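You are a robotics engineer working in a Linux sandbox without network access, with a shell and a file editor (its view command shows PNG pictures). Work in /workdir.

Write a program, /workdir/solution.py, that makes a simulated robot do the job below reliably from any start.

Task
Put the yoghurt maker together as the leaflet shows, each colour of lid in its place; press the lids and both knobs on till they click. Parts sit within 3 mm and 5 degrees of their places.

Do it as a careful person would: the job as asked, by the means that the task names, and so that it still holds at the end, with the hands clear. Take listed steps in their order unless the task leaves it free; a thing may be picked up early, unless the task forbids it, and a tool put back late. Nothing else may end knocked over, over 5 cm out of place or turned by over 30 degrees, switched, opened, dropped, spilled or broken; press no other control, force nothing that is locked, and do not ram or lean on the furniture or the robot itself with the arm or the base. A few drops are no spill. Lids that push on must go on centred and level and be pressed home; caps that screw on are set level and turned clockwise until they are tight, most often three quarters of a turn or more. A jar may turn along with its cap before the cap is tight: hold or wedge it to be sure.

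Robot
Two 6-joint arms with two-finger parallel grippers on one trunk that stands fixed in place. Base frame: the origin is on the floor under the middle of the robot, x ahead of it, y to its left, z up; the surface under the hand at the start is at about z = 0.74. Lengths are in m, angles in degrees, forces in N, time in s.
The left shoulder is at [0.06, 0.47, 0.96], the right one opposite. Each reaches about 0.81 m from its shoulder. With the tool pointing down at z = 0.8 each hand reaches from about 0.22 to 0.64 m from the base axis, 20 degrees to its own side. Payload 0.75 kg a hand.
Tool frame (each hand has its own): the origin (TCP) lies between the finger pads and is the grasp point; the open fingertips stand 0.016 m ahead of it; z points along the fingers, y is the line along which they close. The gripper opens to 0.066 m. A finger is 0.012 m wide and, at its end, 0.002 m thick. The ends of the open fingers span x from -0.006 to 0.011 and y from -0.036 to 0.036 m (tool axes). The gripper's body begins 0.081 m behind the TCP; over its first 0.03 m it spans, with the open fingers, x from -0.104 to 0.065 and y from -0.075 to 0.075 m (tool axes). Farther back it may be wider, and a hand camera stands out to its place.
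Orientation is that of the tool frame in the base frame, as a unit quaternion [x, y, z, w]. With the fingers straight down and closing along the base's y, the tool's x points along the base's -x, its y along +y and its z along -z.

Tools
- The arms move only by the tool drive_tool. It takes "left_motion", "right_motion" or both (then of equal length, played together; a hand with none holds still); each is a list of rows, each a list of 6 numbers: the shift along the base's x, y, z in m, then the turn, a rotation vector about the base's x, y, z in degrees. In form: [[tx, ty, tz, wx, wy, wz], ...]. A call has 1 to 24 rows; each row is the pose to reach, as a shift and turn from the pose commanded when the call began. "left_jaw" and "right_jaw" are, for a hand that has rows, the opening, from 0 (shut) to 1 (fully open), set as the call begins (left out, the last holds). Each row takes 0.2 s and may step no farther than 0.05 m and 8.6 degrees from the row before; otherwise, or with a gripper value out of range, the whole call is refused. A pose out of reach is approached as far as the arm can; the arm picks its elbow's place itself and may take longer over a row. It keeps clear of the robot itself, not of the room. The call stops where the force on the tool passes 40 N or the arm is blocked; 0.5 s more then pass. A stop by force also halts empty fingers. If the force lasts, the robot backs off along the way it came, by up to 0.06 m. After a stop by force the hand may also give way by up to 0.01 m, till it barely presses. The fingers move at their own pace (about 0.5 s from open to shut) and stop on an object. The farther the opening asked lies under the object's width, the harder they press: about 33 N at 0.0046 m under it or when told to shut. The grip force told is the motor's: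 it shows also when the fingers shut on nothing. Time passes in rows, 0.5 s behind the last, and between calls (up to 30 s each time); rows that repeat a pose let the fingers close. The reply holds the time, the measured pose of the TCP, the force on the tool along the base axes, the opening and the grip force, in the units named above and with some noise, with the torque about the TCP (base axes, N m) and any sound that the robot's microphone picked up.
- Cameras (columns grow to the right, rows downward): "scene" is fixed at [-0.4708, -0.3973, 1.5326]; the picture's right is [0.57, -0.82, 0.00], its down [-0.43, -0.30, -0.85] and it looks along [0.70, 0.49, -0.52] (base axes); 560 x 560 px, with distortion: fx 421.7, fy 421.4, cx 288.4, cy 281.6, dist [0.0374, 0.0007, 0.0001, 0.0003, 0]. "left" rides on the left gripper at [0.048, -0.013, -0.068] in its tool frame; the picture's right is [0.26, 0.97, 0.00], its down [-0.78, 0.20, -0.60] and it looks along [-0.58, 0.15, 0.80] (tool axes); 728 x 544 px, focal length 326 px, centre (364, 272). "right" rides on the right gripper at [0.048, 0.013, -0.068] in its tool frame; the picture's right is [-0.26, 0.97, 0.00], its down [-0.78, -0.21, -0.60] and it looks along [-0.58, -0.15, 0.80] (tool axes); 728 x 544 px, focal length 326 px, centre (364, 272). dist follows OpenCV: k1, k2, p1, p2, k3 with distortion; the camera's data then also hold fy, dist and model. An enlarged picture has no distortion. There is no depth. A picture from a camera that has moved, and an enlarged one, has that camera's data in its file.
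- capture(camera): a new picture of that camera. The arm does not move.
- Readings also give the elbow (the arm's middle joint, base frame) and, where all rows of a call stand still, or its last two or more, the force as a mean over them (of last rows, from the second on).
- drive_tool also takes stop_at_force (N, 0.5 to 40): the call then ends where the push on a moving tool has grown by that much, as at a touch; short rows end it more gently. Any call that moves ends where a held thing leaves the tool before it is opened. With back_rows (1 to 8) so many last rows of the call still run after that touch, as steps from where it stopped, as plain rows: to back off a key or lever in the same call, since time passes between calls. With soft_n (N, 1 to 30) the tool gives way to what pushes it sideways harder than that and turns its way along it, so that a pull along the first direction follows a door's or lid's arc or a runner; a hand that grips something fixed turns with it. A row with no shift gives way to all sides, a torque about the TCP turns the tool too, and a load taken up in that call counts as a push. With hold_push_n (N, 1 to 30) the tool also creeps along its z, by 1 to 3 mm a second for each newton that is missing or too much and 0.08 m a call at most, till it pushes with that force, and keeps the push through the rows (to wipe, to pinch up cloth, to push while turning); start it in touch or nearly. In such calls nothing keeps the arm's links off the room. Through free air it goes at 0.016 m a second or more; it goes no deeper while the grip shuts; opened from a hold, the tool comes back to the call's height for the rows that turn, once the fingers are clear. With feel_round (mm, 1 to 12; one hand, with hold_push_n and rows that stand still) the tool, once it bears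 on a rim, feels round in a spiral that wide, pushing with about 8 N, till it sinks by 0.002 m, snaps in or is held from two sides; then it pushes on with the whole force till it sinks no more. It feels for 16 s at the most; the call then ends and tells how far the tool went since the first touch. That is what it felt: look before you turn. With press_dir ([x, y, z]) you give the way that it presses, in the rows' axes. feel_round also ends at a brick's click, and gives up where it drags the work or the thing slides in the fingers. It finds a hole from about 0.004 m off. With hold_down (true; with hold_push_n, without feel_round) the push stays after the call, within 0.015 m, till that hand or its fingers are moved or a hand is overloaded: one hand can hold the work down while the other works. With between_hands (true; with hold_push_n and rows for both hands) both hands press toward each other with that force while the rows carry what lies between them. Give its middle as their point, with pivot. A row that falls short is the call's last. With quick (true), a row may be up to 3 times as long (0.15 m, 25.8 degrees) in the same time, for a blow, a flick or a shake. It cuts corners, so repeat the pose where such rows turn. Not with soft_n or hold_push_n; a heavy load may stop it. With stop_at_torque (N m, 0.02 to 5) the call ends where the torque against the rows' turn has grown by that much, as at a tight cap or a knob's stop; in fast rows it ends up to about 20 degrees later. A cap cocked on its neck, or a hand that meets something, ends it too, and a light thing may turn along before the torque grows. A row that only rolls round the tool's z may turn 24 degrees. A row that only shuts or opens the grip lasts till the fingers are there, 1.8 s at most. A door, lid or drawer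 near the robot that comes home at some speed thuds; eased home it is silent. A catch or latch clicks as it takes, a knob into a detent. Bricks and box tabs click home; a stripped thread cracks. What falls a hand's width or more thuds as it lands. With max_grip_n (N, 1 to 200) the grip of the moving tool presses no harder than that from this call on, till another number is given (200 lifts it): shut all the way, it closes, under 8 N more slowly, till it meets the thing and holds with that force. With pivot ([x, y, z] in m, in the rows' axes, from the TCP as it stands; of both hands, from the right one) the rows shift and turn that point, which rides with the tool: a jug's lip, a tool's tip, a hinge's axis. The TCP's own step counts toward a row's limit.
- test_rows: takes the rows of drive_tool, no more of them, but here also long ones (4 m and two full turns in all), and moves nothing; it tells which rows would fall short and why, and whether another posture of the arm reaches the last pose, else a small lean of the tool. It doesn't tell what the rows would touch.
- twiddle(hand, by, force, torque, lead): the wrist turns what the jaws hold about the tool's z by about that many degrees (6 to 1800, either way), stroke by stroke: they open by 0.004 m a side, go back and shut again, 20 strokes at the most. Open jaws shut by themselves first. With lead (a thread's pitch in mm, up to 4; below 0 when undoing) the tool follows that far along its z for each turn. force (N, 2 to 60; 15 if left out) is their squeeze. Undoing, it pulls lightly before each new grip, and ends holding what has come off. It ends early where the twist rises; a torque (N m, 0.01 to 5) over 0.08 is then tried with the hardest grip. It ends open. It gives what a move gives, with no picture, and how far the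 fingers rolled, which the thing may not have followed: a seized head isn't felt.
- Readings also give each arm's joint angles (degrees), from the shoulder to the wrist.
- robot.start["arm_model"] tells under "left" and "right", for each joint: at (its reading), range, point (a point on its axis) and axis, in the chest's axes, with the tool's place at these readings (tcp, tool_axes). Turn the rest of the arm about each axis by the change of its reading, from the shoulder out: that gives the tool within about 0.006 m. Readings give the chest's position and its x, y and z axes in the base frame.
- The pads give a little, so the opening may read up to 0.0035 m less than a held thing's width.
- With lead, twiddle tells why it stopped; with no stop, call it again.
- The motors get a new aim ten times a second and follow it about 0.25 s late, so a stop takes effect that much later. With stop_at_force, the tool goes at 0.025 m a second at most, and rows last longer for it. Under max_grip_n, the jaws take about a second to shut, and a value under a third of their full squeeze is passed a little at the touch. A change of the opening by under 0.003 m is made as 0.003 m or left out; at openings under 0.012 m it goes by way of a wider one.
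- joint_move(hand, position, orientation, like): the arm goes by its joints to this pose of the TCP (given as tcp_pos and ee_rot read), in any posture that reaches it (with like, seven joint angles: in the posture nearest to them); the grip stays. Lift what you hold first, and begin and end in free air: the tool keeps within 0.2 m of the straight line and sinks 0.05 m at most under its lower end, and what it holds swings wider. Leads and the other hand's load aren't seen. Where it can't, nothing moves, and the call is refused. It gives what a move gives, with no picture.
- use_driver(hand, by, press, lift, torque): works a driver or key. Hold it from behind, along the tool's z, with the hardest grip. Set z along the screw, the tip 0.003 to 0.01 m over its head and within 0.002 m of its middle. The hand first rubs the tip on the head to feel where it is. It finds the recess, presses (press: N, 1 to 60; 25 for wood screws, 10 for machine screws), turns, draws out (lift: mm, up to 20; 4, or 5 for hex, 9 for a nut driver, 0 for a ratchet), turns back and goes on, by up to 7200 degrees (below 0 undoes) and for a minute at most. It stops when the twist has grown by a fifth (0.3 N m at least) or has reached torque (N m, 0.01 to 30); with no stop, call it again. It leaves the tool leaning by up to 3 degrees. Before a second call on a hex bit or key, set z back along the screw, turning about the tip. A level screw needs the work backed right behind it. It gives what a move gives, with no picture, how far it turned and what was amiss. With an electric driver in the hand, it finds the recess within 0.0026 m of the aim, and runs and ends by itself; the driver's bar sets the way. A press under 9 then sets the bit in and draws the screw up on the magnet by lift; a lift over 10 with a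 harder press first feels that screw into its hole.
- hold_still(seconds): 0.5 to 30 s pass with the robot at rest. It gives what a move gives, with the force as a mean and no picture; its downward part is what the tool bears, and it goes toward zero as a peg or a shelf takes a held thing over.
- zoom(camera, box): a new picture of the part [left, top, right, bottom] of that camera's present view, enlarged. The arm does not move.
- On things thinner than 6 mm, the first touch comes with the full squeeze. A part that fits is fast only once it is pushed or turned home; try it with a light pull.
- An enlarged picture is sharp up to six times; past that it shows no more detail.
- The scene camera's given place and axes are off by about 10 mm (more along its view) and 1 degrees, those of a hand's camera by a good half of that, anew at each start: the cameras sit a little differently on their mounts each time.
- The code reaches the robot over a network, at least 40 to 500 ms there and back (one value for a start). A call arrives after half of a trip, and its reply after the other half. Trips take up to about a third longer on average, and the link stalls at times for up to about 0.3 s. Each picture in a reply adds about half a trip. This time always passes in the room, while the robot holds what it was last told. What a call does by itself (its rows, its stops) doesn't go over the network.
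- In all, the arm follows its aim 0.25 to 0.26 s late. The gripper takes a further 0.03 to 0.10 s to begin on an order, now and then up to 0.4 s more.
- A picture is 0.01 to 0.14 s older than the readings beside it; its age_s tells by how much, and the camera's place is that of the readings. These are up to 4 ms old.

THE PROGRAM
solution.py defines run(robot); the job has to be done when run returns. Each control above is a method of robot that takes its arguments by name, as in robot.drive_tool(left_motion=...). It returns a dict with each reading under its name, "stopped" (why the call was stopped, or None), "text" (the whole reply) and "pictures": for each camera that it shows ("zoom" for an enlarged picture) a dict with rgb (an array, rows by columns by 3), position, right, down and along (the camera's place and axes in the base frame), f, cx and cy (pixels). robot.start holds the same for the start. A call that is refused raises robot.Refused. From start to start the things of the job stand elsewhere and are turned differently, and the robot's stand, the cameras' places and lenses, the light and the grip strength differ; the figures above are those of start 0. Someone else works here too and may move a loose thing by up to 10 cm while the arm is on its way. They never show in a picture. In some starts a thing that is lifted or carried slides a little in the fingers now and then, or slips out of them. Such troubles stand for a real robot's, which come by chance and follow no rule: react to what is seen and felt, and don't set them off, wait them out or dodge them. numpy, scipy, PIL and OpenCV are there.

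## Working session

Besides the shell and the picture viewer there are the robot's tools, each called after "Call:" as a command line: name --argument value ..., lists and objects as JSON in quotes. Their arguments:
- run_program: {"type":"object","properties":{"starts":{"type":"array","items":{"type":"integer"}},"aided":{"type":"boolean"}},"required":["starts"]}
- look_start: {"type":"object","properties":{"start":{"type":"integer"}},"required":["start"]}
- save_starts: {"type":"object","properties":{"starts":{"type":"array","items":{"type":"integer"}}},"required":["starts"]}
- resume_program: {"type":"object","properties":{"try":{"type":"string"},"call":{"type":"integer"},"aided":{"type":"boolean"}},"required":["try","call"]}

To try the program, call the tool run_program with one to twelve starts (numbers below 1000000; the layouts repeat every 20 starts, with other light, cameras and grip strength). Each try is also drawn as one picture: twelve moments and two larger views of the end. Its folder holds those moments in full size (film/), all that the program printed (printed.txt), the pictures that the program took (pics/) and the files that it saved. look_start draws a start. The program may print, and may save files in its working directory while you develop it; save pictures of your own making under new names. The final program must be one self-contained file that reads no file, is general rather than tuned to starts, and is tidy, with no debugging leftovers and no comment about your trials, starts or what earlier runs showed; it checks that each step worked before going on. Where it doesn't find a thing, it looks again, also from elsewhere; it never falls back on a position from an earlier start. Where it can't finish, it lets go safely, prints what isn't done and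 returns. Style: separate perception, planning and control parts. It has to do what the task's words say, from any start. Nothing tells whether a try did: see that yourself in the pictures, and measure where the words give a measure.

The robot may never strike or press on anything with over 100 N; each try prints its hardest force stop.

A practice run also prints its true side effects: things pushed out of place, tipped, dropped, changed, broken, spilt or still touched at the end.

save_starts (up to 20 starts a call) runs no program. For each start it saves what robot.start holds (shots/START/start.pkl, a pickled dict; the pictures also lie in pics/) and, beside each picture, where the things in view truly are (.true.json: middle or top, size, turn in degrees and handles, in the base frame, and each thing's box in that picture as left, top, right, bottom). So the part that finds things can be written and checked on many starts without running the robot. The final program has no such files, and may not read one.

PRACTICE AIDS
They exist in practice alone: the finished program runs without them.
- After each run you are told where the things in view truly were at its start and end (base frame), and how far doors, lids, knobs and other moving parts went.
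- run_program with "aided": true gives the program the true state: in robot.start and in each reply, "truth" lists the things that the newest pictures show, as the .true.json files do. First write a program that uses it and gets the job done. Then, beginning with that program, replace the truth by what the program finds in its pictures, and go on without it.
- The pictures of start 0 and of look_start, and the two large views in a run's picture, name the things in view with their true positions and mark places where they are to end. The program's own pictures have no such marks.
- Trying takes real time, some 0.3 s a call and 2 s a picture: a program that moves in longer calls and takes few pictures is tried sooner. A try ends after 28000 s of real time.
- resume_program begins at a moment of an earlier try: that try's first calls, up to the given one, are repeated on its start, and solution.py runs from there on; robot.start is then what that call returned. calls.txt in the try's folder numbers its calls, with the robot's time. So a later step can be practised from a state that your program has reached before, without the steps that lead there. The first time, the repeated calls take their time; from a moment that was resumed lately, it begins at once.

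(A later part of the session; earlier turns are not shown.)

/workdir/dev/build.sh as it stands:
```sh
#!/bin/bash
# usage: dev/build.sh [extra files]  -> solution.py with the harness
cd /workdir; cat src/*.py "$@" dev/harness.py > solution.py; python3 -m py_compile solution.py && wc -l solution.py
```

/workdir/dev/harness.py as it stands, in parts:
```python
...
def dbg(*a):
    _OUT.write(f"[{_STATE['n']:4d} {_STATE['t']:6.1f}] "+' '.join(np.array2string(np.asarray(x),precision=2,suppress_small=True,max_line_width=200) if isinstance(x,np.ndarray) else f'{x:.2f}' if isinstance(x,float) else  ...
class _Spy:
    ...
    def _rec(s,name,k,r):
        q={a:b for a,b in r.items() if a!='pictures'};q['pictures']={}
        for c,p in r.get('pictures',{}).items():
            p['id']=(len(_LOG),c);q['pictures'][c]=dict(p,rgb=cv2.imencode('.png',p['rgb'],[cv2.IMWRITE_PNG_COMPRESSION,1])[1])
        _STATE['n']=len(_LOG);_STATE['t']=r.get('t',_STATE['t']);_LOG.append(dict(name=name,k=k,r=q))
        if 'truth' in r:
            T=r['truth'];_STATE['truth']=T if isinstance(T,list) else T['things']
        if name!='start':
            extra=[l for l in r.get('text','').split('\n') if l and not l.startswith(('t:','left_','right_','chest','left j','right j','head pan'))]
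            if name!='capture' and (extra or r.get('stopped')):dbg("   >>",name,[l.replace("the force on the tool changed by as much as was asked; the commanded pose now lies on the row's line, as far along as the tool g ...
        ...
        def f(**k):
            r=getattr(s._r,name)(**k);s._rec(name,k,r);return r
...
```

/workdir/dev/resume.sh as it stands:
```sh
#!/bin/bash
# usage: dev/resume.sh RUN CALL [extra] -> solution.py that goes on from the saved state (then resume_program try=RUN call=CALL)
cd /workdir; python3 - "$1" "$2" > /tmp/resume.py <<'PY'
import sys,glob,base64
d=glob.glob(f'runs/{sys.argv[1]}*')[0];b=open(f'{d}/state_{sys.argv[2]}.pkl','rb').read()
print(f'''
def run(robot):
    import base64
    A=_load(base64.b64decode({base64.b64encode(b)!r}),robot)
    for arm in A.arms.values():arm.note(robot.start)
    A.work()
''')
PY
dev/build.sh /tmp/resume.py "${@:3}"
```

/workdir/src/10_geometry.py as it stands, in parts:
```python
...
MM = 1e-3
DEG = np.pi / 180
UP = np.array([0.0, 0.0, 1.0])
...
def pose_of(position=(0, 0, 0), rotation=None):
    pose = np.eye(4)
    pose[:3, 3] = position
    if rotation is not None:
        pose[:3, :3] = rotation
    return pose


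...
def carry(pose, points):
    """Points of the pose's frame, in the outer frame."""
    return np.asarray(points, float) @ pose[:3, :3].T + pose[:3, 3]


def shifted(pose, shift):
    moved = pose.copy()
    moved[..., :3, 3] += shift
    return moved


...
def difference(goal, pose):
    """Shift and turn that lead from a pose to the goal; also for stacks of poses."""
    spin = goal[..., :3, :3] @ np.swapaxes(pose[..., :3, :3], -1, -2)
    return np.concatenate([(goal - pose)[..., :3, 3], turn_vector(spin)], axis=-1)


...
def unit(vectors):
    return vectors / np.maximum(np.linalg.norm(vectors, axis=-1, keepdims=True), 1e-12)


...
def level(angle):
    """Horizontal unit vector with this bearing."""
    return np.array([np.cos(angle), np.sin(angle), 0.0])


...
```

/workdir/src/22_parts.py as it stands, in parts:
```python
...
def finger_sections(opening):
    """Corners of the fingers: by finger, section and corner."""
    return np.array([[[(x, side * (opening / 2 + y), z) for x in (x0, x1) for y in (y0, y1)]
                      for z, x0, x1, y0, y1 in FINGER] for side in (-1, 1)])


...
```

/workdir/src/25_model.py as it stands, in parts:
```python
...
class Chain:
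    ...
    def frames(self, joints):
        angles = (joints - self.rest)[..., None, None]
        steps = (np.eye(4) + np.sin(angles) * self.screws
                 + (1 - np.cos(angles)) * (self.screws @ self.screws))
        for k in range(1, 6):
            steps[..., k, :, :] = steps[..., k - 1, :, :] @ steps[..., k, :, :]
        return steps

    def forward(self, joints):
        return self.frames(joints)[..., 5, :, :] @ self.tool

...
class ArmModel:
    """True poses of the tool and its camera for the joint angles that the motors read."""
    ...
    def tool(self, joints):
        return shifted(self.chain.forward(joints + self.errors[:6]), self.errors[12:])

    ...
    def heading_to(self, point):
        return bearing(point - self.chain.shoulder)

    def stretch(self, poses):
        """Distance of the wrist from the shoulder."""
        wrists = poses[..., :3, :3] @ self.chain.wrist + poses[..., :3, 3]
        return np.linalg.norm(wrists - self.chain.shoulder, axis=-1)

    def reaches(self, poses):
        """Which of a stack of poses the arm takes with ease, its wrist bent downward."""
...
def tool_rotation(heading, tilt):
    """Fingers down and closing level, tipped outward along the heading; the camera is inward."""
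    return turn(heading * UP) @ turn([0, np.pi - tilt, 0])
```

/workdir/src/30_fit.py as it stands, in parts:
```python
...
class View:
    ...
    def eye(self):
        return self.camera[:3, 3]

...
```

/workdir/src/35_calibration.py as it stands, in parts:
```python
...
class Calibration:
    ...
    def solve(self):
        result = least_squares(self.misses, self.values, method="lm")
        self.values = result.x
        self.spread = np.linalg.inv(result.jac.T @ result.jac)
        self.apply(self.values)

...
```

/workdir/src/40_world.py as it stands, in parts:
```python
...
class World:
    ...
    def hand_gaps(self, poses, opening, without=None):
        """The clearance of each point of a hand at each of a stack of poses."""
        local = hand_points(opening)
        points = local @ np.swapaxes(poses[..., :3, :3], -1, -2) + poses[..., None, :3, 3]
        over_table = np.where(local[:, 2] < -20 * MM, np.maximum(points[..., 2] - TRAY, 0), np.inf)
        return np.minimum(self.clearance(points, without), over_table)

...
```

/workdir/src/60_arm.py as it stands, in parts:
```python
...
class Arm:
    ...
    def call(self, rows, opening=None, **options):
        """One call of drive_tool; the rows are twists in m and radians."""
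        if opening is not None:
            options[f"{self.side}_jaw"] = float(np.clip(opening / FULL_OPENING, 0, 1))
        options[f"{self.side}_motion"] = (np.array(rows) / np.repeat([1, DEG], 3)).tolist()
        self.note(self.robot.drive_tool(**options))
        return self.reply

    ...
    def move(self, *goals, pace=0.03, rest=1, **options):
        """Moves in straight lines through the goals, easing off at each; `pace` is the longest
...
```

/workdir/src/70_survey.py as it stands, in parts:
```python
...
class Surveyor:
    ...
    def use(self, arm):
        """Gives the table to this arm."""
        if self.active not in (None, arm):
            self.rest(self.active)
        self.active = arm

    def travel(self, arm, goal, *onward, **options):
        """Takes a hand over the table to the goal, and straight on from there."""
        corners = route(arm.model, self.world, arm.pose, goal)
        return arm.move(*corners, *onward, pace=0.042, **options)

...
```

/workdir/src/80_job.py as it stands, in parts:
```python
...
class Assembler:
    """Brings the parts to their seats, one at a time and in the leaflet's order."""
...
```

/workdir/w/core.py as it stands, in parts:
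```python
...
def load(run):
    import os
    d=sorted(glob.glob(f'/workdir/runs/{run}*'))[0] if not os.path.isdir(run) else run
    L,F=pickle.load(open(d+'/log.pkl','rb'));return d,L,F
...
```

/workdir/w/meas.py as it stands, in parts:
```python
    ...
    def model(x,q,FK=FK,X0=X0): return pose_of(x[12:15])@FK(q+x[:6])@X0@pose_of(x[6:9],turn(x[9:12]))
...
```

View /workdir/w/a.png

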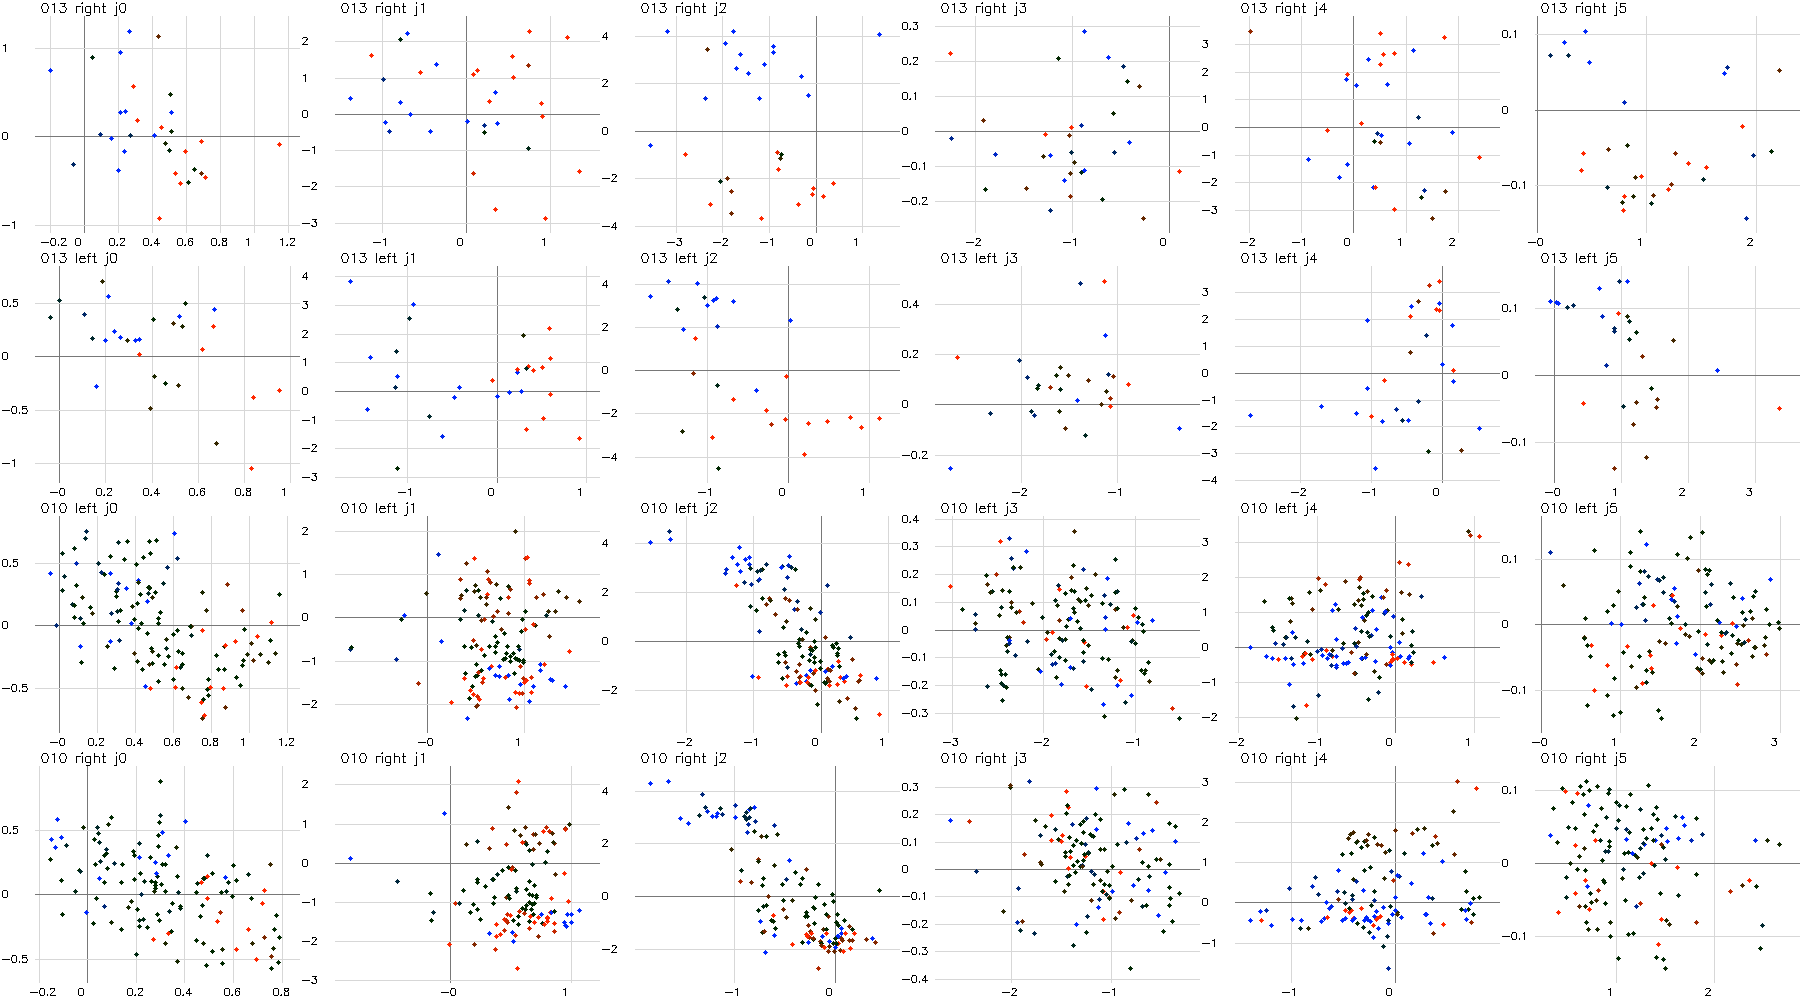

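```bash
cd /workdir; cat > exp/k1.py <<'E'

def jac(ch,q):
    fr=ch.frames(q);tool=fr[5]@ch.tool
    ax=(fr[:,:3,:3]@ch.axes[...,None])[...,0];pt=(fr[:,:3,:3]@ch.points[...,None])[...,0]+fr[:,:3,3]
    return np.c_[np.cross(ax,tool[:3,3]-pt),ax]
def _work(self):
    import pickle
    world=self.world;arm=self.surveyor.active;ch=arm.model.chain;D=[]
    drums=world.drums()
    def room(s):return (np.linalg.norm(drums[:,:2]-s[:2],axis=1)-drums[:,2]).min()
    ok=[]
    for tilt in (0,20,34):
        c=[]
        for s in world.spots:
            R=tool_rotation(arm.model.heading_to(s),tilt*DEG);g=pose_of(s-R@[3*MM,0,16*MM],R)
            if arm.model.reaches(np.array([g,shifted(g,.1*UP)])).all():c.append((world.hand_gaps(g[None],0).min()+.02*arm.model.stretch(g),g))
        gap,g=max(c,key=lambda a:a[0]);dbg('spot',arm.side,tilt,gap,g[:3,3],arm.model.stretch(g))
        self.surveyor.travel(arm,shifted(g,.11*UP),shifted(g,.01*UP),opening=0)
        arm.move(shifted(g,-.004*UP),pace=.004)
        q0=arm.joints.copy();qc=q0-arm.SAG+arm.slack;base=qc.copy();J=jac(ch,q0)
        K=np.array([200,200,200,20,20,20.])
        def go(F,extra=np.zeros(6)):
            nonlocal qc
            q=base+J[:,:3]@np.array([0,0,-F])/K+np.array(extra)*DEG
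            arm.call(difference(ch.forward(np.linspace(qc,q,4)[1:].tolist()+[q,q]) if 0 else ch.forward(np.array(list(np.linspace(qc,q,4)[1:])+[q,q])),ch.forward(qc)));qc=q
            W=np.r_[arm.reply[arm.side+'_wrist_force'],arm.reply[arm.side+'_wrist_torque']]
            h=arm.model.heading_to(g[:3,3]);out=level(h)
            d=difference(ch.forward(arm.joints),ch.forward(q0))
            dbg('F',F,np.array(extra),'dc',(q-base)/DEG,'dq',(arm.joints-q0)/DEG,'tip out,z',float(d[:3]@out/MM),float(d[2]/MM),'F out,side,z',float(W[:3]@out),float(W[:3]@np.cross(UP,out)),float(W[2]),W[3:])
            D.append(dict(tilt=tilt,qc=q,q=arm.joints.copy(),W=W,J=jac(ch,arm.joints),q0=q0,base=base,stopped=arm.reply['stopped']))
            return not arm.reply['stopped']
        e=np.eye(6)
        seq=[(0,0*e[0]),(5,0*e[0]),(10,0*e[0]),(15,0*e[0]),(20,0*e[0]),(25,0*e[0]),(30,0*e[0]),(25,0*e[0]),(20,0*e[0])]
        seq+=[(20,k*e[4]) for k in (2,4,2,0,-2,-4,-2,0)]+[(20,k*e[2]) for k in (1,2,0,-1,-2,0)]+[(20,k*e[0]) for k in (.7,1.4,0,-.7,-1.4,0)]+[(20,k*e[3]) for k in (2,4,0,-2,-4,0)]+[(F,0*e[0]) for F in (15,10,5,0)]
        for F,x in seq:
            if not go(F,x):break
        arm.slack=np.zeros(6)
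        arm.call(np.array([[0,0,.03*k,0,0,0] for k in (1,2,3,4)]))
    pickle.dump(D,open('k.pkl','wb'))
Assembler.work=_work
E
dev/resume.sh 013 58 exp/k1.py
```

```text
1729 solution.py
```

Call:
resume_program --try "013" --call 58 --aided true

```text
refused: try: one of 006_start8, 007_start8, 008_start0, 009_start0, 010_start3, 011_start8, 011_start10, 011_start3, 011_start1, 011_start14, 012_start0, 013_start0
```

Call:
resume_program --try "013_start0" --call 58 --aided true

```text
start 0: the program ran to its end; ended at 180 s after 44 calls; force stops 5, the hardest at 47 N; side effects: none; picture: runs/014_start0/film.png
truly, at the start (base frame, m): yoghurt maker middle [0.461, 0.069, 0.768], turned -89.0 degrees; stoneware jar middle [0.54, -0.24, 0.777], turned 180.0 degrees; stoneware jar middle [0.54, -0.31, 0.777], turned 180.0 degrees; stoneware jar middle [0.47, -0.24, 0.777], turned 180.0 degrees; stoneware jar middle [0.47, -0.31, 0.777], turned 180.0 degrees; stoneware jar middle [0.54, -0.17, 0.777], turned 180.0 degrees; stoneware jar middle [0.47, -0.17, 0.777], turned 180.0 degrees; stoneware jar middle [0.696, -0.214, 0.771], turned -126.0 degrees; yoghurt maker dome middle [0.475, 0.343, 0.775], turned -169.0 degrees; jar lid middle [0.4, -0.24, 0.752], turned 180.0 degrees; jar lid middle [0.33, -0.17, 0.752], turned 180.0 degrees; jar lid middle [0.4, -0.31, 0.752], turned 180.0 degrees; jar lid middle [0.33, -0.24, 0.752], turned 180.0 degrees; jar lid middle [0.4, -0.1, 0.752], turned 180.0 degrees; jar lid middle [0.4, -0.17, 0.752], turned 180.0 degrees; jar lid middle [0.33, -0.31, 0.752], turned 180.0 degrees
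truly, at the end (base frame, m): yoghurt maker middle [0.456, 0.075, 0.768], turned -89.0 degrees; stoneware jar middle [0.54, -0.24, 0.777], turned 180.0 degrees; stoneware jar middle [0.54, -0.31, 0.777], turned 180.0 degrees; stoneware jar middle [0.47, -0.24, 0.777], turned 180.0 degrees; stoneware jar middle [0.47, -0.31, 0.777], turned 180.0 degrees; stoneware jar middle [0.54, -0.17, 0.777], turned 180.0 degrees; stoneware jar middle [0.47, -0.17, 0.777], turned 180.0 degrees; stoneware jar middle [0.696, -0.214, 0.771], turned -126.0 degrees; yoghurt maker dome middle [0.475, 0.343, 0.775], turned -169.0 degrees; jar lid middle [0.4, -0.24, 0.752], turned 180.0 degrees; jar lid middle [0.33, -0.17, 0.752], turned 180.0 degrees; jar lid middle [0.4, -0.31, 0.752], turned 180.0 degrees; jar lid middle [0.33, -0.24, 0.752], turned 180.0 degrees; jar lid middle [0.4, -0.1, 0.752], turned 180.0 degrees; jar lid middle [0.4, -0.17, 0.752], turned 180.0 degrees; jar lid middle [0.33, -0.31, 0.752], turned 180.0 degrees
```

```bash
cd /workdir; cut -c1-260 runs/014_start0/log.txt
```

```text
[   0  102.9] spot left 0 0.01 [0.44 0.04 0.76] 0.58
[   2  108.3]    >> drive_tool ['stops so far: 1, the hardest at 40 N', 'stopped in row 4 (left hand): the force on the tool passed its limit at 40 N (the readings are from after the stop); the commanded pose is now the measured one']
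[   3  109.8]    >> drive_tool ['stops so far: 1, the hardest at 40 N']
[   3  109.8] F 0 [0. 0. 0. 0. 0. 0.] dc [0. 0. 0. 0. 0. 0.] dq [-0.03  0.1  -0.21  0.05  0.22 -0.04] tip out,z -0.01 0.10 F out,side,z -5.07 -0.45 0.40 [-0.03 -0.04  0.01]
[   4  111.4]    >> drive_tool ['stops so far: 1, the hardest at 40 N']
[   4  111.4] F 5 [0. 0. 0. 0. 0. 0.] dc [ 0.    0.82  0.41 -0.   -0.01 -0.  ] dq [-0.08 -0.12  0.27  0.11 -0.46 -0.11] tip out,z 0.61 -0.20 F out,side,z 4.61 -0.07 6.10 [0.1  0.04 0.08]
[   5  113.0]    >> drive_tool ['stops so far: 1, the hardest at 40 N']
[   5  113.0] F 10 [0. 0. 0. 0. 0. 0.] dc [ 0.    1.64  0.83 -0.   -0.01 -0.  ] dq [-0.08 -0.12  0.27  0.11 -0.46 -0.11] tip out,z 0.61 -0.20 F out,side,z 1.30 -0.35 11.70 [0.06 0.16 0.01]
[   6  114.6]    >> drive_tool ['stops so far: 1, the hardest at 40 N']
[   6  114.6] F 15 [0. 0. 0. 0. 0. 0.] dc [ 0.    2.47  1.24 -0.01 -0.02 -0.  ] dq [-0.07 -0.2   0.45  0.06 -0.66 -0.09] tip out,z 0.68 -0.30 F out,side,z 1.79 -0.24 18.00 [0.05 0.13 0.  ]
[   7  116.2]    >> drive_tool ['stops so far: 1, the hardest at 40 N']
[   7  116.2] F 20 [0. 0. 0. 0. 0. 0.] dc [ 0.    3.29  1.65 -0.01 -0.03 -0.  ] dq [-0.06 -0.22  0.49  0.06 -0.68 -0.08] tip out,z 0.61 -0.30 F out,side,z -7.20 -0.44 21.60 [ 0.07 -0.08  0.08]
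[   8  117.8]    >> drive_tool ['stops so far: 1, the hardest at 40 N']
[   8  117.8] F 25 [0. 0. 0. 0. 0. 0.] dc [ 0.    4.11  2.06 -0.01 -0.03 -0.  ] dq [-0.07 -0.2   0.45  0.06 -0.66 -0.09] tip out,z 0.68 -0.30 F out,side,z -3.89 -0.17 31.00 [0.17 0.13 0.02]
[   9  119.4]    >> drive_tool ['stops so far: 1, the hardest at 40 N']
[   9  119.4] F 30 [0. 0. 0. 0. 0. 0.] dc [ 0.    4.93  2.48 -0.01 -0.04 -0.  ] dq [-0.07 -0.2   0.45  0.06 -0.66 -0.09] tip out,z 0.68 -0.30 F out,side,z -12.51 -0.56 33.00 [-0.02  0.07  0.07]
[  10  121.0]    >> drive_tool ['stops so far: 1, the hardest at 40 N']
[  10  121.0] F 25 [0. 0. 0. 0. 0. 0.] dc [ 0.    4.11  2.06 -0.01 -0.03 -0.  ] dq [-0.07 -0.2   0.45  0.06 -0.66 -0.09] tip out,z 0.68 -0.30 F out,side,z 10.71 -0.26 31.70 [0.29 0.26 0.07]
[  11  122.5]    >> drive_tool ['stops so far: 1, the hardest at 40 N']
[  11  122.5] F 20 [0. 0. 0. 0. 0. 0.] dc [ 0.    3.29  1.65 -0.01 -0.03 -0.  ] dq [-0.07 -0.2   0.45  0.06 -0.66 -0.09] tip out,z 0.68 -0.30 F out,side,z -8.57 -1.24 23.60 [ 0.07 -0.02  0.02]
[  12  124.1]    >> drive_tool ['stops so far: 1, the hardest at 40 N']
[  12  124.1] F 20 [0. 0. 0. 0. 2. 0.] dc [ 0.    3.29  1.65 -0.01  1.97 -0.  ] dq [-0.06  0.02  0.    0.06 -0.17 -0.08] tip out,z 0.54 -0.20 F out,side,z 7.14 -0.98 18.50 [-0.18 -0.15  0.04]
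[  13  125.7]    >> drive_tool ['stops so far: 1, the hardest at 40 N']
[  13  125.7] F 20 [0. 0. 0. 0. 4. 0.] dc [ 0.    3.29  1.65 -0.01  3.97 -0.  ] dq [-0.08  0.08 -0.09 -0.05  1.81 -0.17] tip out,z -6.08 -0.20 F out,side,z 13.97 -0.20 18.90 [-0.44 -0.3   0.01]
[  14  127.3]    >> drive_tool ['stops so far: 1, the hardest at 40 N']
[  14  127.3] F 20 [0. 0. 0. 0. 2. 0.] dc [ 0.    3.29  1.65 -0.01  1.97 -0.  ] dq [-0.08  0.04 -0.   -0.05  1.75 -0.17] tip out,z -6.22 -0.30 F out,side,z -8.49 -0.24 23.30 [-0.15 -0.17  0.05]
[  15  128.9]    >> drive_tool ['stops so far: 1, the hardest at 40 N']
[  15  128.9] F 20 [0. 0. 0. 0. 0. 0.] dc [ 0.    3.29  1.65 -0.01 -0.03 -0.  ] dq [-0.11 -0.05  0.19  0.01  1.5  -0.21] tip out,z -6.02 -0.40 F out,side,z -4.78 0.48 29.10 [0.13 0.26 0.03]
[  16  130.5]    >> drive_tool ['stops so far: 1, the hardest at 40 N']
[  16  130.5] F 20 [-0. -0. -0. -0. -2. -0.] dc [ 0.    3.29  1.65 -0.01 -2.03 -0.  ] dq [-0.1  -0.63  1.37 -0.03  0.29 -0.19] tip out,z -5.87 -0.50 F out,side,z -7.36 -1.23 36.70 [0.62 0.47 0.04]
[  17  131.5]    >> drive_tool ['stops so far: 2, the hardest at 42 N', 'stopped in row 3 (left hand): the force on the tool passed its limit at 42 N (the readings are from after the stop); the commanded pose is now the measured one']
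[  17  131.5] F 20 [-0. -0. -0. -0. -4. -0.] dc [ 0.    3.29  1.65 -0.01 -4.03 -0.  ] dq [-0.1  -0.66  1.35  0.02  0.43 -0.11] tip out,z -6.22 -0.20 F out,side,z -6.42 -0.47 -0.70 [-0.04 -0.13  0.04]
[  18  132.8]    >> drive_tool ['stops so far: 2, the hardest at 42 N']
[  18  132.8] spot left 20 0.01 [0.56 0.07 0.76] 0.57
[  19  136.0]    >> drive_tool ['stops so far: 2, the hardest at 42 N']
[  20  139.1]    >> drive_tool ['stops so far: 3, the hardest at 42 N', 'stopped in row 13 (left hand): the force on the tool passed its limit at 40 N (the readings are from after the stop); the commanded pose is now the measured one']
[  21  140.7]    >> drive_tool ['stops so far: 3, the hardest at 42 N']
[  21  140.7] F 0 [0. 0. 0. 0. 0. 0.] dc [0. 0. 0. 0. 0. 0.] dq [ 0.01 -0.03  0.04 -0.   -0.01  0.01] tip out,z -0.08 0.10 F out,side,z 6.28 -1.12 1.90 [0.15 0.07 0.01]
[  22  142.3]    >> drive_tool ['stops so far: 3, the hardest at 42 N']
[  22  142.3] F 5 [0. 0. 0. 0. 0. 0.] dc [0.   0.93 0.52 0.   1.11 0.  ] dq [ 0.03 -0.2   0.45 -0.09 -0.45 -0.03] tip out,z -0.16 0.10 F out,side,z 16.18 0.90 5.20 [-0.02  0.08 -0.03]
[  23  143.9]    >> drive_tool ['stops so far: 3, the hardest at 42 N']
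[  23  143.9] F 10 [0. 0. 0. 0. 0. 0.] dc [0.   1.85 1.04 0.01 2.23 0.  ] dq [ 0.   -0.18  0.17 -0.03  0.64  0.06] tip out,z -2.34 0.10 F out,side,z 3.75 0.44 10.30 [-0.12 -0.25  0.07]
[  24  145.5]    >> drive_tool ['stops so far: 3, the hardest at 42 N']
[  24  145.5] F 15 [0. 0. 0. 0. 0. 0.] dc [0.   2.78 1.55 0.01 3.34 0.  ] dq [-0.01 -0.16  0.03 -0.02  1.13  0.07] tip out,z -3.33 0.10 F out,side,z 15.20 -0.27 15.10 [-0.08 -0.17  0.03]
[  25  147.1]    >> drive_tool ['stops so far: 3, the hardest at 42 N']
[  25  147.1] F 20 [0. 0. 0. 0. 0. 0.] dc [0.   3.71 2.07 0.02 4.46 0.  ] dq [ 0.03 -0.17 -0.15 -0.04  1.96  0.05] tip out,z -5.08 0.30 F out,side,z 6.51 0.34 20.20 [-0.35 -0.42  0.04]
[  26  148.7]    >> drive_tool ['stops so far: 3, the hardest at 42 N']
[  26  148.7] F 25 [0. 0. 0. 0. 0. 0.] dc [0.   4.63 2.59 0.02 5.57 0.  ] dq [ 0.01 -0.16 -0.21 -0.01  2.36  0.01] tip out,z -6.12 0.00 F out,side,z 11.65 -0.16 25.60 [-0.29 -0.32 -0.01]
[  27  150.2]    >> drive_tool ['stops so far: 3, the hardest at 42 N']
[  27  150.2] F 30 [0. 0. 0. 0. 0. 0.] dc [0.   5.56 3.11 0.03 6.69 0.  ] dq [-0.01 -0.21 -0.23 -0.03  2.8   0.15] tip out,z -7.31 0.20 F out,side,z 8.75 -0.05 30.70 [-0.46 -0.68  0.04]
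[  28  151.8]    >> drive_tool ['stops so far: 3, the hardest at 42 N']
[  28  151.8] F 25 [0. 0. 0. 0. 0. 0.] dc [0.   4.63 2.59 0.02 5.57 0.  ] dq [ 0.03 -0.23 -0.19 -0.15  2.82  0.14] tip out,z -7.53 0.10 F out,side,z 23.41 0.03 27.50 [ 0.19  0.08 -0.04]
[  29  153.4]    >> drive_tool ['stops so far: 3, the hardest at 42 N']
[  29  153.4] F 20 [0. 0. 0. 0. 0. 0.] dc [0.   3.71 2.07 0.02 4.46 0.  ] dq [-0.02 -0.18 -0.3   0.03  2.95  0.12] tip out,z -7.53 0.10 F out,side,z 0.34 -0.11 21.90 [-0.23 -0.34  0.01]
[  30  155.0]    >> drive_tool ['stops so far: 3, the hardest at 42 N']
[  30  155.0] F 20 [0. 0. 0. 0. 2. 0.] dc [0.   3.71 2.07 0.02 6.46 0.  ] dq [ 0.02 -0.25 -0.24 -0.09  3.38  0.13] tip out,z -9.03 -0.00 F out,side,z 15.85 -0.13 19.70 [-0.36 -0.39 -0.05]
[  31  156.6]    >> drive_tool ['stops so far: 3, the hardest at 42 N']
[  31  156.6] F 20 [0. 0. 0. 0. 4. 0.] dc [0.   3.71 2.07 0.02 8.46 0.  ] dq [ 0.04 -0.46 -0.16 -0.18  4.9   0.01] tip out,z -13.79 0.10 F out,side,z 14.32 0.19 18.70 [-0.13 -0.45 -0.02]
[  32  158.2]    >> drive_tool ['stops so far: 3, the hardest at 42 N']
[  32  158.2] F 20 [0. 0. 0. 0. 2. 0.] dc [0.   3.71 2.07 0.02 6.46 0.  ] dq [ 0.02 -0.46 -0.17 -0.1   5.02 -0.15] tip out,z -14.15 0.00 F out,side,z 1.12 -0.77 23.90 [ 0.23 -0.06  0.01]
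[  33  159.8]    >> drive_tool ['stops so far: 3, the hardest at 42 N']
[  33  159.8] F 20 [0. 0. 0. 0. 0. 0.] dc [0.   3.71 2.07 0.02 4.46 0.  ] dq [ 0.03 -0.4  -0.21 -0.16  4.89 -0.12] tip out,z -13.71 -0.30 F out,side,z 0.66 -0.50 30.60 [0.45 0.23 0.06]
[  34  161.4]    >> drive_tool ['stops so far: 3, the hardest at 42 N']
[  34  161.4] F 20 [-0. -0. -0. -0. -2. -0.] dc [0.   3.71 2.07 0.02 2.46 0.  ] dq [-0.02 -0.83  0.86  0.    3.59 -0.17] tip out,z -13.42 -0.50 F out,side,z -10.51 -0.47 35.30 [0.52 0.46 0.01]
[  35  162.6]    >> drive_tool ['stops so far: 4, the hardest at 47 N', 'stopped in row 4 (left hand): the force on the tool passed its limit at 47 N (the readings are from after the stop); the commanded pose is now the measured one']
[  35  162.6] F 20 [-0. -0. -0. -0. -4. -0.] dc [0.   3.71 2.07 0.02 0.46 0.  ] dq [-0.05 -0.81  0.92  0.08  2.63 -0.27] tip out,z -10.64 -0.00 F out,side,z -4.90 0.05 0.50 [-0.08 -0.04 -0.02]
[  36  163.9]    >> drive_tool ['stops so far: 4, the hardest at 47 N']
[  36  163.9] spot left 34 0.01 [0.58 0.04 0.75] 0.57
[  37  166.6]    >> drive_tool ['stops so far: 4, the hardest at 47 N']
[  38  170.8]    >> drive_tool ['stops so far: 4, the hardest at 47 N']
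[  39  172.3]    >> drive_tool ['stops so far: 4, the hardest at 47 N']
[  39  172.3] F 0 [0. 0. 0. 0. 0. 0.] dc [0. 0. 0. 0. 0. 0.] dq [-0.01  0.03 -0.04  0.01  0.01 -0.01] tip out,z 0.08 -0.10 F out,side,z 2.15 0.84 20.50 [ 0.28  0.73 -0.02]
[  40  173.9]    >> drive_tool ['stops so far: 4, the hardest at 47 N']
[  40  173.9] F 5 [0. 0. 0. 0. 0. 0.] dc [0.   0.99 0.58 0.01 1.78 0.  ] dq [-0.03  0.54 -1.29  0.16  1.49  0.09] tip out,z 0.30 -0.70 F out,side,z -2.13 0.72 27.10 [0.02 0.86 0.08]
[  41  175.5]    >> drive_tool ['stops so far: 4, the hardest at 47 N']
[  41  175.5] F 10 [0. 0. 0. 0. 0. 0.] dc [0.   1.98 1.15 0.02 3.55 0.  ] dq [-0.07  0.7  -1.77  0.32  2.26  0.24] tip out,z -0.11 -0.90 F out,side,z -5.63 0.59 30.50 [-0.26  0.63  0.16]
[  42  177.1]    >> drive_tool ['stops so far: 4, the hardest at 47 N']
[  42  177.1] F 15 [0. 0. 0. 0. 0. 0.] dc [0.   2.98 1.73 0.03 5.33 0.  ] dq [-0.09  0.89 -2.38  0.26  3.39  0.83] tip out,z -1.00 -1.30 F out,side,z -6.89 2.14 35.10 [-0.19  0.73  0.27]
[  43  178.3]    >> drive_tool ['stops so far: 5, the hardest at 47 N', 'stopped in row 4 (left hand): the force on the tool passed its limit at 44 N (the readings are from after the stop); the commanded pose is now the measured one']
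[  43  178.3] F 20 [0. 0. 0. 0. 0. 0.] dc [0.   3.97 2.31 0.04 7.11 0.  ] dq [-0.17  1.   -2.78  0.6   4.38  0.87] tip out,z -2.24 -1.80 F out,side,z 1.62 -0.10 -0.40 [-0.06  0.09  0.05]
[  44  179.7]    >> drive_tool ['stops so far: 5, the hardest at 47 N']
[  44  179.7] real 64.19 cpu 1.13
```

```bash
cd /workdir; cat > w/k1.py <<'E'
from core import *
D=[d for d in pickle.load(open(glob.glob(f'/workdir/runs/{sys.argv[1]}*')[0]+'/k.pkl','rb')) if not d['stopped']]
for t in sorted({d['tilt'] for d in D}):
    S=[d for d in D if d['tilt']==t]
    if len(S)<8:continue
    u=np.array([d['qc']-d['q'] for d in S]);tau=np.array([-d['J']@d['W'] for d in S]);tf=np.array([-d['J'][:,:3]@d['W'][:3] for d in S])
    print('tilt',t,len(S))
    for j in range(6):
        o=[]
        for T in (tau,tf):
            A=np.c_[T[:,j],np.ones(len(S))];c=np.linalg.lstsq(A,u[:,j],rcond=None)[0];o+=[1/c[0],np.std(A@c-u[:,j])/DEG]
        print(j,np.array(o),np.std(u[:,j])/DEG)
    # latent lateral force
    def res(p):
        K=p[:3];b=p[3:6]*DEG;r=[]
        for d in S:
            J=d['J'][[1,2,4],:3];out=unit(np.cross(d['J'][1,3:],UP));uu=(d['qc']-d['q'])[[1,2,4]]-b
            a=(J@out)/K;y=uu+J[:,2]*d['W'][2]/K;r+=list((y-a*(a@y)/(a@a))/DEG)
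        return r
    R=least_squares(res,[250,220,35,0,0,0]);print(R.x,np.std(R.fun),np.sqrt(np.diag(np.linalg.inv(R.jac.T@R.jac)))*np.std(R.fun))
E
python3 w/k1.py 014
```

```text
tilt 0 14
0 [3589.69    0.02 3636.29    0.02] 0.01661099824817416
1 [248.4    0.45 256.06   0.48] 1.3364793228134149
2 [476.07   0.49 527.09   0.51] 0.6144419037751323
3 [2304.62    0.05 3074.68    0.05] 0.050805446534636575
4 [126.05   0.85 139.5    0.94] 1.1335039910901479
5 [498.27   0.05  -4.03   0.05] 0.04875254889790195
[234.78 300.78  76.06  58.88  74.53 211.41] 0.16038154917704942 [ 7.92 27.11  8.99 12.23 16.89 57.99]
tilt 20 14
0 [-3276.42     0.02 -2991.67     0.02] 0.01910546795201414
1 [222.84   0.36 226.31   0.45] 1.5004939774815813
2 [237.02   0.49 239.17   0.53] 0.9749488492605084
3 [ 91.26   0.04 254.04   0.06] 0.06560395468558655
4 [77.9   0.71 79.54  0.95] 1.4571429965339961
5 [92.31  0.1  -0.2   0.08] 0.10251138047655771
[254.02 306.31  84.17  26.51  35.46  87.32] 0.18045011395226793 [13.88 33.61  8.96  6.28  7.26 20.39]
```

```bash
cd /workdir; cat > w/k2.py <<'E'
from core import *
from stiff import jac
d,L,F=load('013');m=ArmModel(L[0]['r'],'left');ch=m.chain
for dist,tilt in ((.45,0),(.6,16),(.63,20),(.72,40),(.5,20)):
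    h=-.7;p=ch.shoulder*[1,1,0]+dist*level(h)+.84*UP;g=pose_of(p,tool_rotation(h,tilt*DEG));q=ch.solve(g,np.radians([40,40,70,0,60,0]));J=jac(ch,q)[:,:3]
    print('dist',dist,'tilt',tilt,q/DEG)
    for true in ([43,265,227,10,37,10],[43,240,300,10,80,10],[43,240,240,10,55,10]):
        C=J.T@np.diag(1/np.array(true,float))@J;o=[]
        for guess in (None,[43,265,227,10,37,10],[43,250,250,10,50,10],[43,240,300,10,80,10]):
            dl=J.T@np.diag(1/np.array(guess,float))@J@[0,0,-25] if guess else np.array([0,0,-.02]);f=np.linalg.solve(C,dl);f*=1 if guess else -25/f[2];o.append(np.array([f@level(h),f[2]]))
        print('   true',true,*o,'C out,z mm/N',level(h)@C@level(h)*1e3,C[2,2]*1e3)
E
python3 w/k2.py
```

```text
dist 0.45 tilt 0 [40.09 28.19 93.26  0.   58.59 -0.04]
   true [43, 265, 227, 10, 37, 10] [  8.94 -25.  ] [  0. -25.] [  0.66 -25.84] [  1.52 -26.1 ] C out,z mm/N 1.6919529753068618 1.052417395373094
   true [43, 240, 300, 10, 80, 10] [ 13.46 -25.  ] [ -2.81 -23.38] [ -1.62 -24.42] [ -0. -25.] C out,z mm/N 0.9819303801289587 1.0618715476324234
   true [43, 240, 240, 10, 55, 10] [ 11.5 -25. ] [ -0.89 -23.09] [  0. -24.] [  1.17 -24.41] C out,z mm/N 1.3144216682439345 1.116401955943716
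dist 0.6 tilt 16 [40.09 46.65 60.92 -0.   56.47 -0.04]
   true [43, 265, 227, 10, 37, 10] [ 17.49 -25.  ] [ -0. -25.] [  2.85 -26.6 ] [  5.9  -27.62] C out,z mm/N 1.402920703395739 1.952266283381377
   true [43, 240, 300, 10, 80, 10] [ 23.92 -25.  ] [-11.05 -21.03] [ -5.87 -23.22] [  0. -25.] C out,z mm/N 0.787250746370239 1.9252687723519166
   true [43, 240, 240, 10, 55, 10] [ 21.01 -25.  ] [ -4.7  -21.88] [ -0.87 -23.71] [  3.36 -25.07] C out,z mm/N 1.0633469690085284 2.0393111445473595
dist 0.63 tilt 20 [40.09 51.17 53.11 -0.   55.77 -0.04]
   true [43, 265, 227, 10, 37, 10] [ 19.97 -25.  ] [  0. -25.] [  3.5  -26.73] [  7.2  -27.87] C out,z mm/N 1.308647059891267 2.191164641636193
   true [43, 240, 300, 10, 80, 10] [ 27.04 -25.  ] [-13.61 -20.57] [ -7.18 -23.  ] [  0. -25.] C out,z mm/N 0.7289060885613162 2.1414338667086548
   true [43, 240, 240, 10, 55, 10] [ 23.81 -25.  ] [ -5.88 -21.65] [ -1.16 -23.65] [  4.   -25.18] C out,z mm/N 0.9862389400779011 2.275257219283889
dist 0.72 tilt 40 [40.09 63.68 35.25 -0.   41.12 -0.04]
   true [43, 265, 227, 10, 37, 10] [ 35.64 -25.  ] [ -0. -25.] [  8.04 -27.54] [ 16.32 -29.49] C out,z mm/N 0.8632303517944954 3.195772158927462
   true [43, 240, 300, 10, 80, 10] [ 45.71 -25.  ] [-31.13 -17.61] [-16.18 -21.48] [ -0. -25.] C out,z mm/N 0.485776995514454 2.9670094757743435
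   true [43, 240, 240, 10, 55, 10] [ 41.04 -25.  ] [-13.97 -20.22] [ -3.05 -23.31] [  8.55 -25.95] C out,z mm/N 0.6521289634605647 3.2108628423527414
dist 0.5 tilt 20 [40.09 26.56 98.89 -0.   34.6  -0.04]
   true [43, 265, 227, 10, 37, 10] [ 16.91 -25.  ] [  0. -25.] [  3.39 -27.16] [  7.05 -28.8 ] C out,z mm/N 1.583299106229276 1.499696077282849
   true [43, 240, 300, 10, 80, 10] [ 21.01 -25.  ] [-12.09 -19.63] [ -6.43 -22.47] [  0. -25.] C out,z mm/N 0.9367261360476 1.4255896346703918
   true [43, 240, 240, 10, 55, 10] [ 19.14 -25.  ] [ -5.28 -21.17] [ -0.97 -23.59] [  3.83 -25.62] C out,z mm/N 1.2460140006350158 1.5334727623758935
```

```bash
cd /workdir; cat > exp/k2.py <<'E'

def jac(ch,q,point=np.zeros(3)):
    fr=ch.frames(q);tool=fr[5]@ch.tool
    ax=(fr[:,:3,:3]@ch.axes[...,None])[...,0];pt=(fr[:,:3,:3]@ch.points[...,None])[...,0]+fr[:,:3,3]
    return np.c_[np.cross(ax,carry(tool,point)-pt),ax]
def _work(self):
    import pickle
    world=self.world;D=[];rng=np.random.default_rng(0)
    for arm in sorted(self.surveyor.arms,key=lambda a:a is not self.surveyor.active):
      self.surveyor.use(arm);ch=arm.model.chain
      for tilt in (10,30):
        c=[]
        for s in world.spots:
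            R=tool_rotation(arm.model.heading_to(s),tilt*DEG);tip=min(finger_sections(0)[0,0]*[1,0,1],key=lambda p:(R@p)[2]);g=pose_of(s-R@tip,R)
            if arm.model.reaches(np.array([g,shifted(g,.1*UP)])).all():c.append((min(world.hand_gaps(g[None],0).min(),.025)-.03*arm.model.stretch(g),g))
        if not c:continue
        gap,g=max(c,key=lambda a:a[0]);dbg('spot',arm.side,tilt,gap,g[:3,3],arm.model.stretch(g),tip/MM)
        self.surveyor.travel(arm,shifted(g,.11*UP),shifted(g,.01*UP),opening=0)
        arm.move(shifted(g,-.002*UP),pace=.004)
        q0=arm.joints.copy();qc=q0-arm.SAG+arm.slack;base=qc.copy();J=jac(ch,q0,tip)
        K=np.array([43,250,250,10,50,10.]);out=level(arm.model.heading_to(g[:3,3]));side=np.cross(UP,out)
        null=np.zeros(6);null[[1,2,4]]=np.linalg.svd(J[[1,2,4],:3].T)[2][-1];null/=null[4]
        def go(fo,fs,F,nn):
            nonlocal qc
            q=base+J[:,:3]@(fo*out+fs*side-F*UP)/K+null*nn*DEG
            arm.call(difference(ch.forward(np.array(list(np.linspace(qc,q,4)[1:])+[q,q,q])),ch.forward(qc)));qc=q
            W=np.r_[arm.reply[arm.side+'_mean force'],arm.reply[arm.side+'_wrist_torque']]
            d=carry(ch.forward(arm.joints),tip)-carry(ch.forward(q0),tip)
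            dbg(fo,fs,F,nn,'dc',(q-base)/DEG,'dq',(arm.joints-q0)/DEG,'tip',np.array([d@out,d@side,d[2]])/MM,'F',np.array([W[:3]@out,W[:3]@side,W[2]]))
            D.append(dict(tilt=(arm.side,tilt),qc=q,q=arm.joints.copy(),W=W,J=jac(ch,arm.joints,tip),q0=q0,base=base,stopped=arm.reply['stopped'],null=null))
            return not arm.reply['stopped']
        seq=[(0,0,F,0) for F in (5,10,15,20,25)]+[(fo,0,F,nn) for F,fo in((25,0),(25,8),(25,-8),(12,0),(12,4),(12,-4),(28,4),(6,0)) for nn in (2.5,-2.5)]+[(0,fs,25,0) for fs in (0,3,6,0,-3,-6,0)]+[(0,0,F,0) for F in (15,5,0)]
        for a in seq:
            if not go(*a):break
        arm.slack=np.zeros(6)
        arm.call(np.array([[0,0,.03*k,0,0,0] for k in (1,2,3,4)]))
    pickle.dump(D,open('k.pkl','wb'))
Assembler.work=_work
E
sed -i "s/not l.startswith(('t:','left_'/not l.startswith(('stops so far','t:','left_'/" dev/harness.py
dev/resume.sh 013 58 exp/k2.py
```

```text
1727 solution.py
```

Call:
resume_program --try "013_start0" --call 58 --aided true

```text
start 0: the program ran to its end; ended at 358 s after 137 calls; force stops 4, the hardest at 53 N; side effects: none; picture: runs/015_start0/film.png
truly, at the start (base frame, m): yoghurt maker middle [0.461, 0.069, 0.768], turned -89.0 degrees; stoneware jar middle [0.54, -0.24, 0.777], turned 180.0 degrees; stoneware jar middle [0.54, -0.31, 0.777], turned 180.0 degrees; stoneware jar middle [0.47, -0.24, 0.777], turned 180.0 degrees; stoneware jar middle [0.47, -0.31, 0.777], turned 180.0 degrees; stoneware jar middle [0.54, -0.17, 0.777], turned 180.0 degrees; stoneware jar middle [0.47, -0.17, 0.777], turned 180.0 degrees; stoneware jar middle [0.696, -0.214, 0.771], turned -126.0 degrees; yoghurt maker dome middle [0.475, 0.343, 0.775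], turned -169.0 degrees; jar lid middle [0.4, -0.24, 0.752], turned 180.0 degrees; jar lid middle [0.33, -0.17, 0.752], turned 180.0 degrees; jar lid middle [0.4, -0.31, 0.752], turned 180.0 degrees; jar lid middle [0.33, -0.24, 0.752], turned 180.0 degrees; jar lid middle [0.4, -0.1, 0.752], turned 180.0 degrees; jar lid middle [0.4, -0.17, 0.752], turned 180.0 degrees; jar lid middle [0.33, -0.31, 0.752], turned 180.0 degrees
truly, at the end (base frame, m): yoghurt maker middle [0.461, 0.069, 0.768], turned -89.0 degrees; stoneware jar middle [0.538, -0.243, 0.777], turned -180.0 degrees; stoneware jar middle [0.538, -0.313, 0.777], turned -180.0 degrees; stoneware jar middle [0.468, -0.244, 0.777], turned -180.0 degrees; stoneware jar middle [0.468, -0.314, 0.777], turned -180.0 degrees; stoneware jar middle [0.537, -0.173, 0.777], turned -180.0 degrees; stoneware jar middle [0.467, -0.173, 0.777], turned -180.0 degrees; stoneware jar middle [0.696, -0.214, 0.771], turned -126.0 degrees; yoghurt maker dome middle [0.486, 0.332, 0.775], turned -169.0 degrees; jar lid middle [0.398, -0.244, 0.752], turned -180.0 degrees; jar lid middle [0.327, -0.174, 0.752], turned -180.0 degrees; jar lid middle [0.398, -0.314, 0.752], turned -180.0 degrees; jar lid middle [0.328, -0.244, 0.752], turned -180.0 degrees; jar lid middle [0.397, -0.104, 0.752], turned -180.0 degrees; jar lid middle [0.397, -0.174, 0.752], turned -180.0 degrees; jar lid middle [0.328, -0.314, 0.752], turned -180.0 degrees
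```

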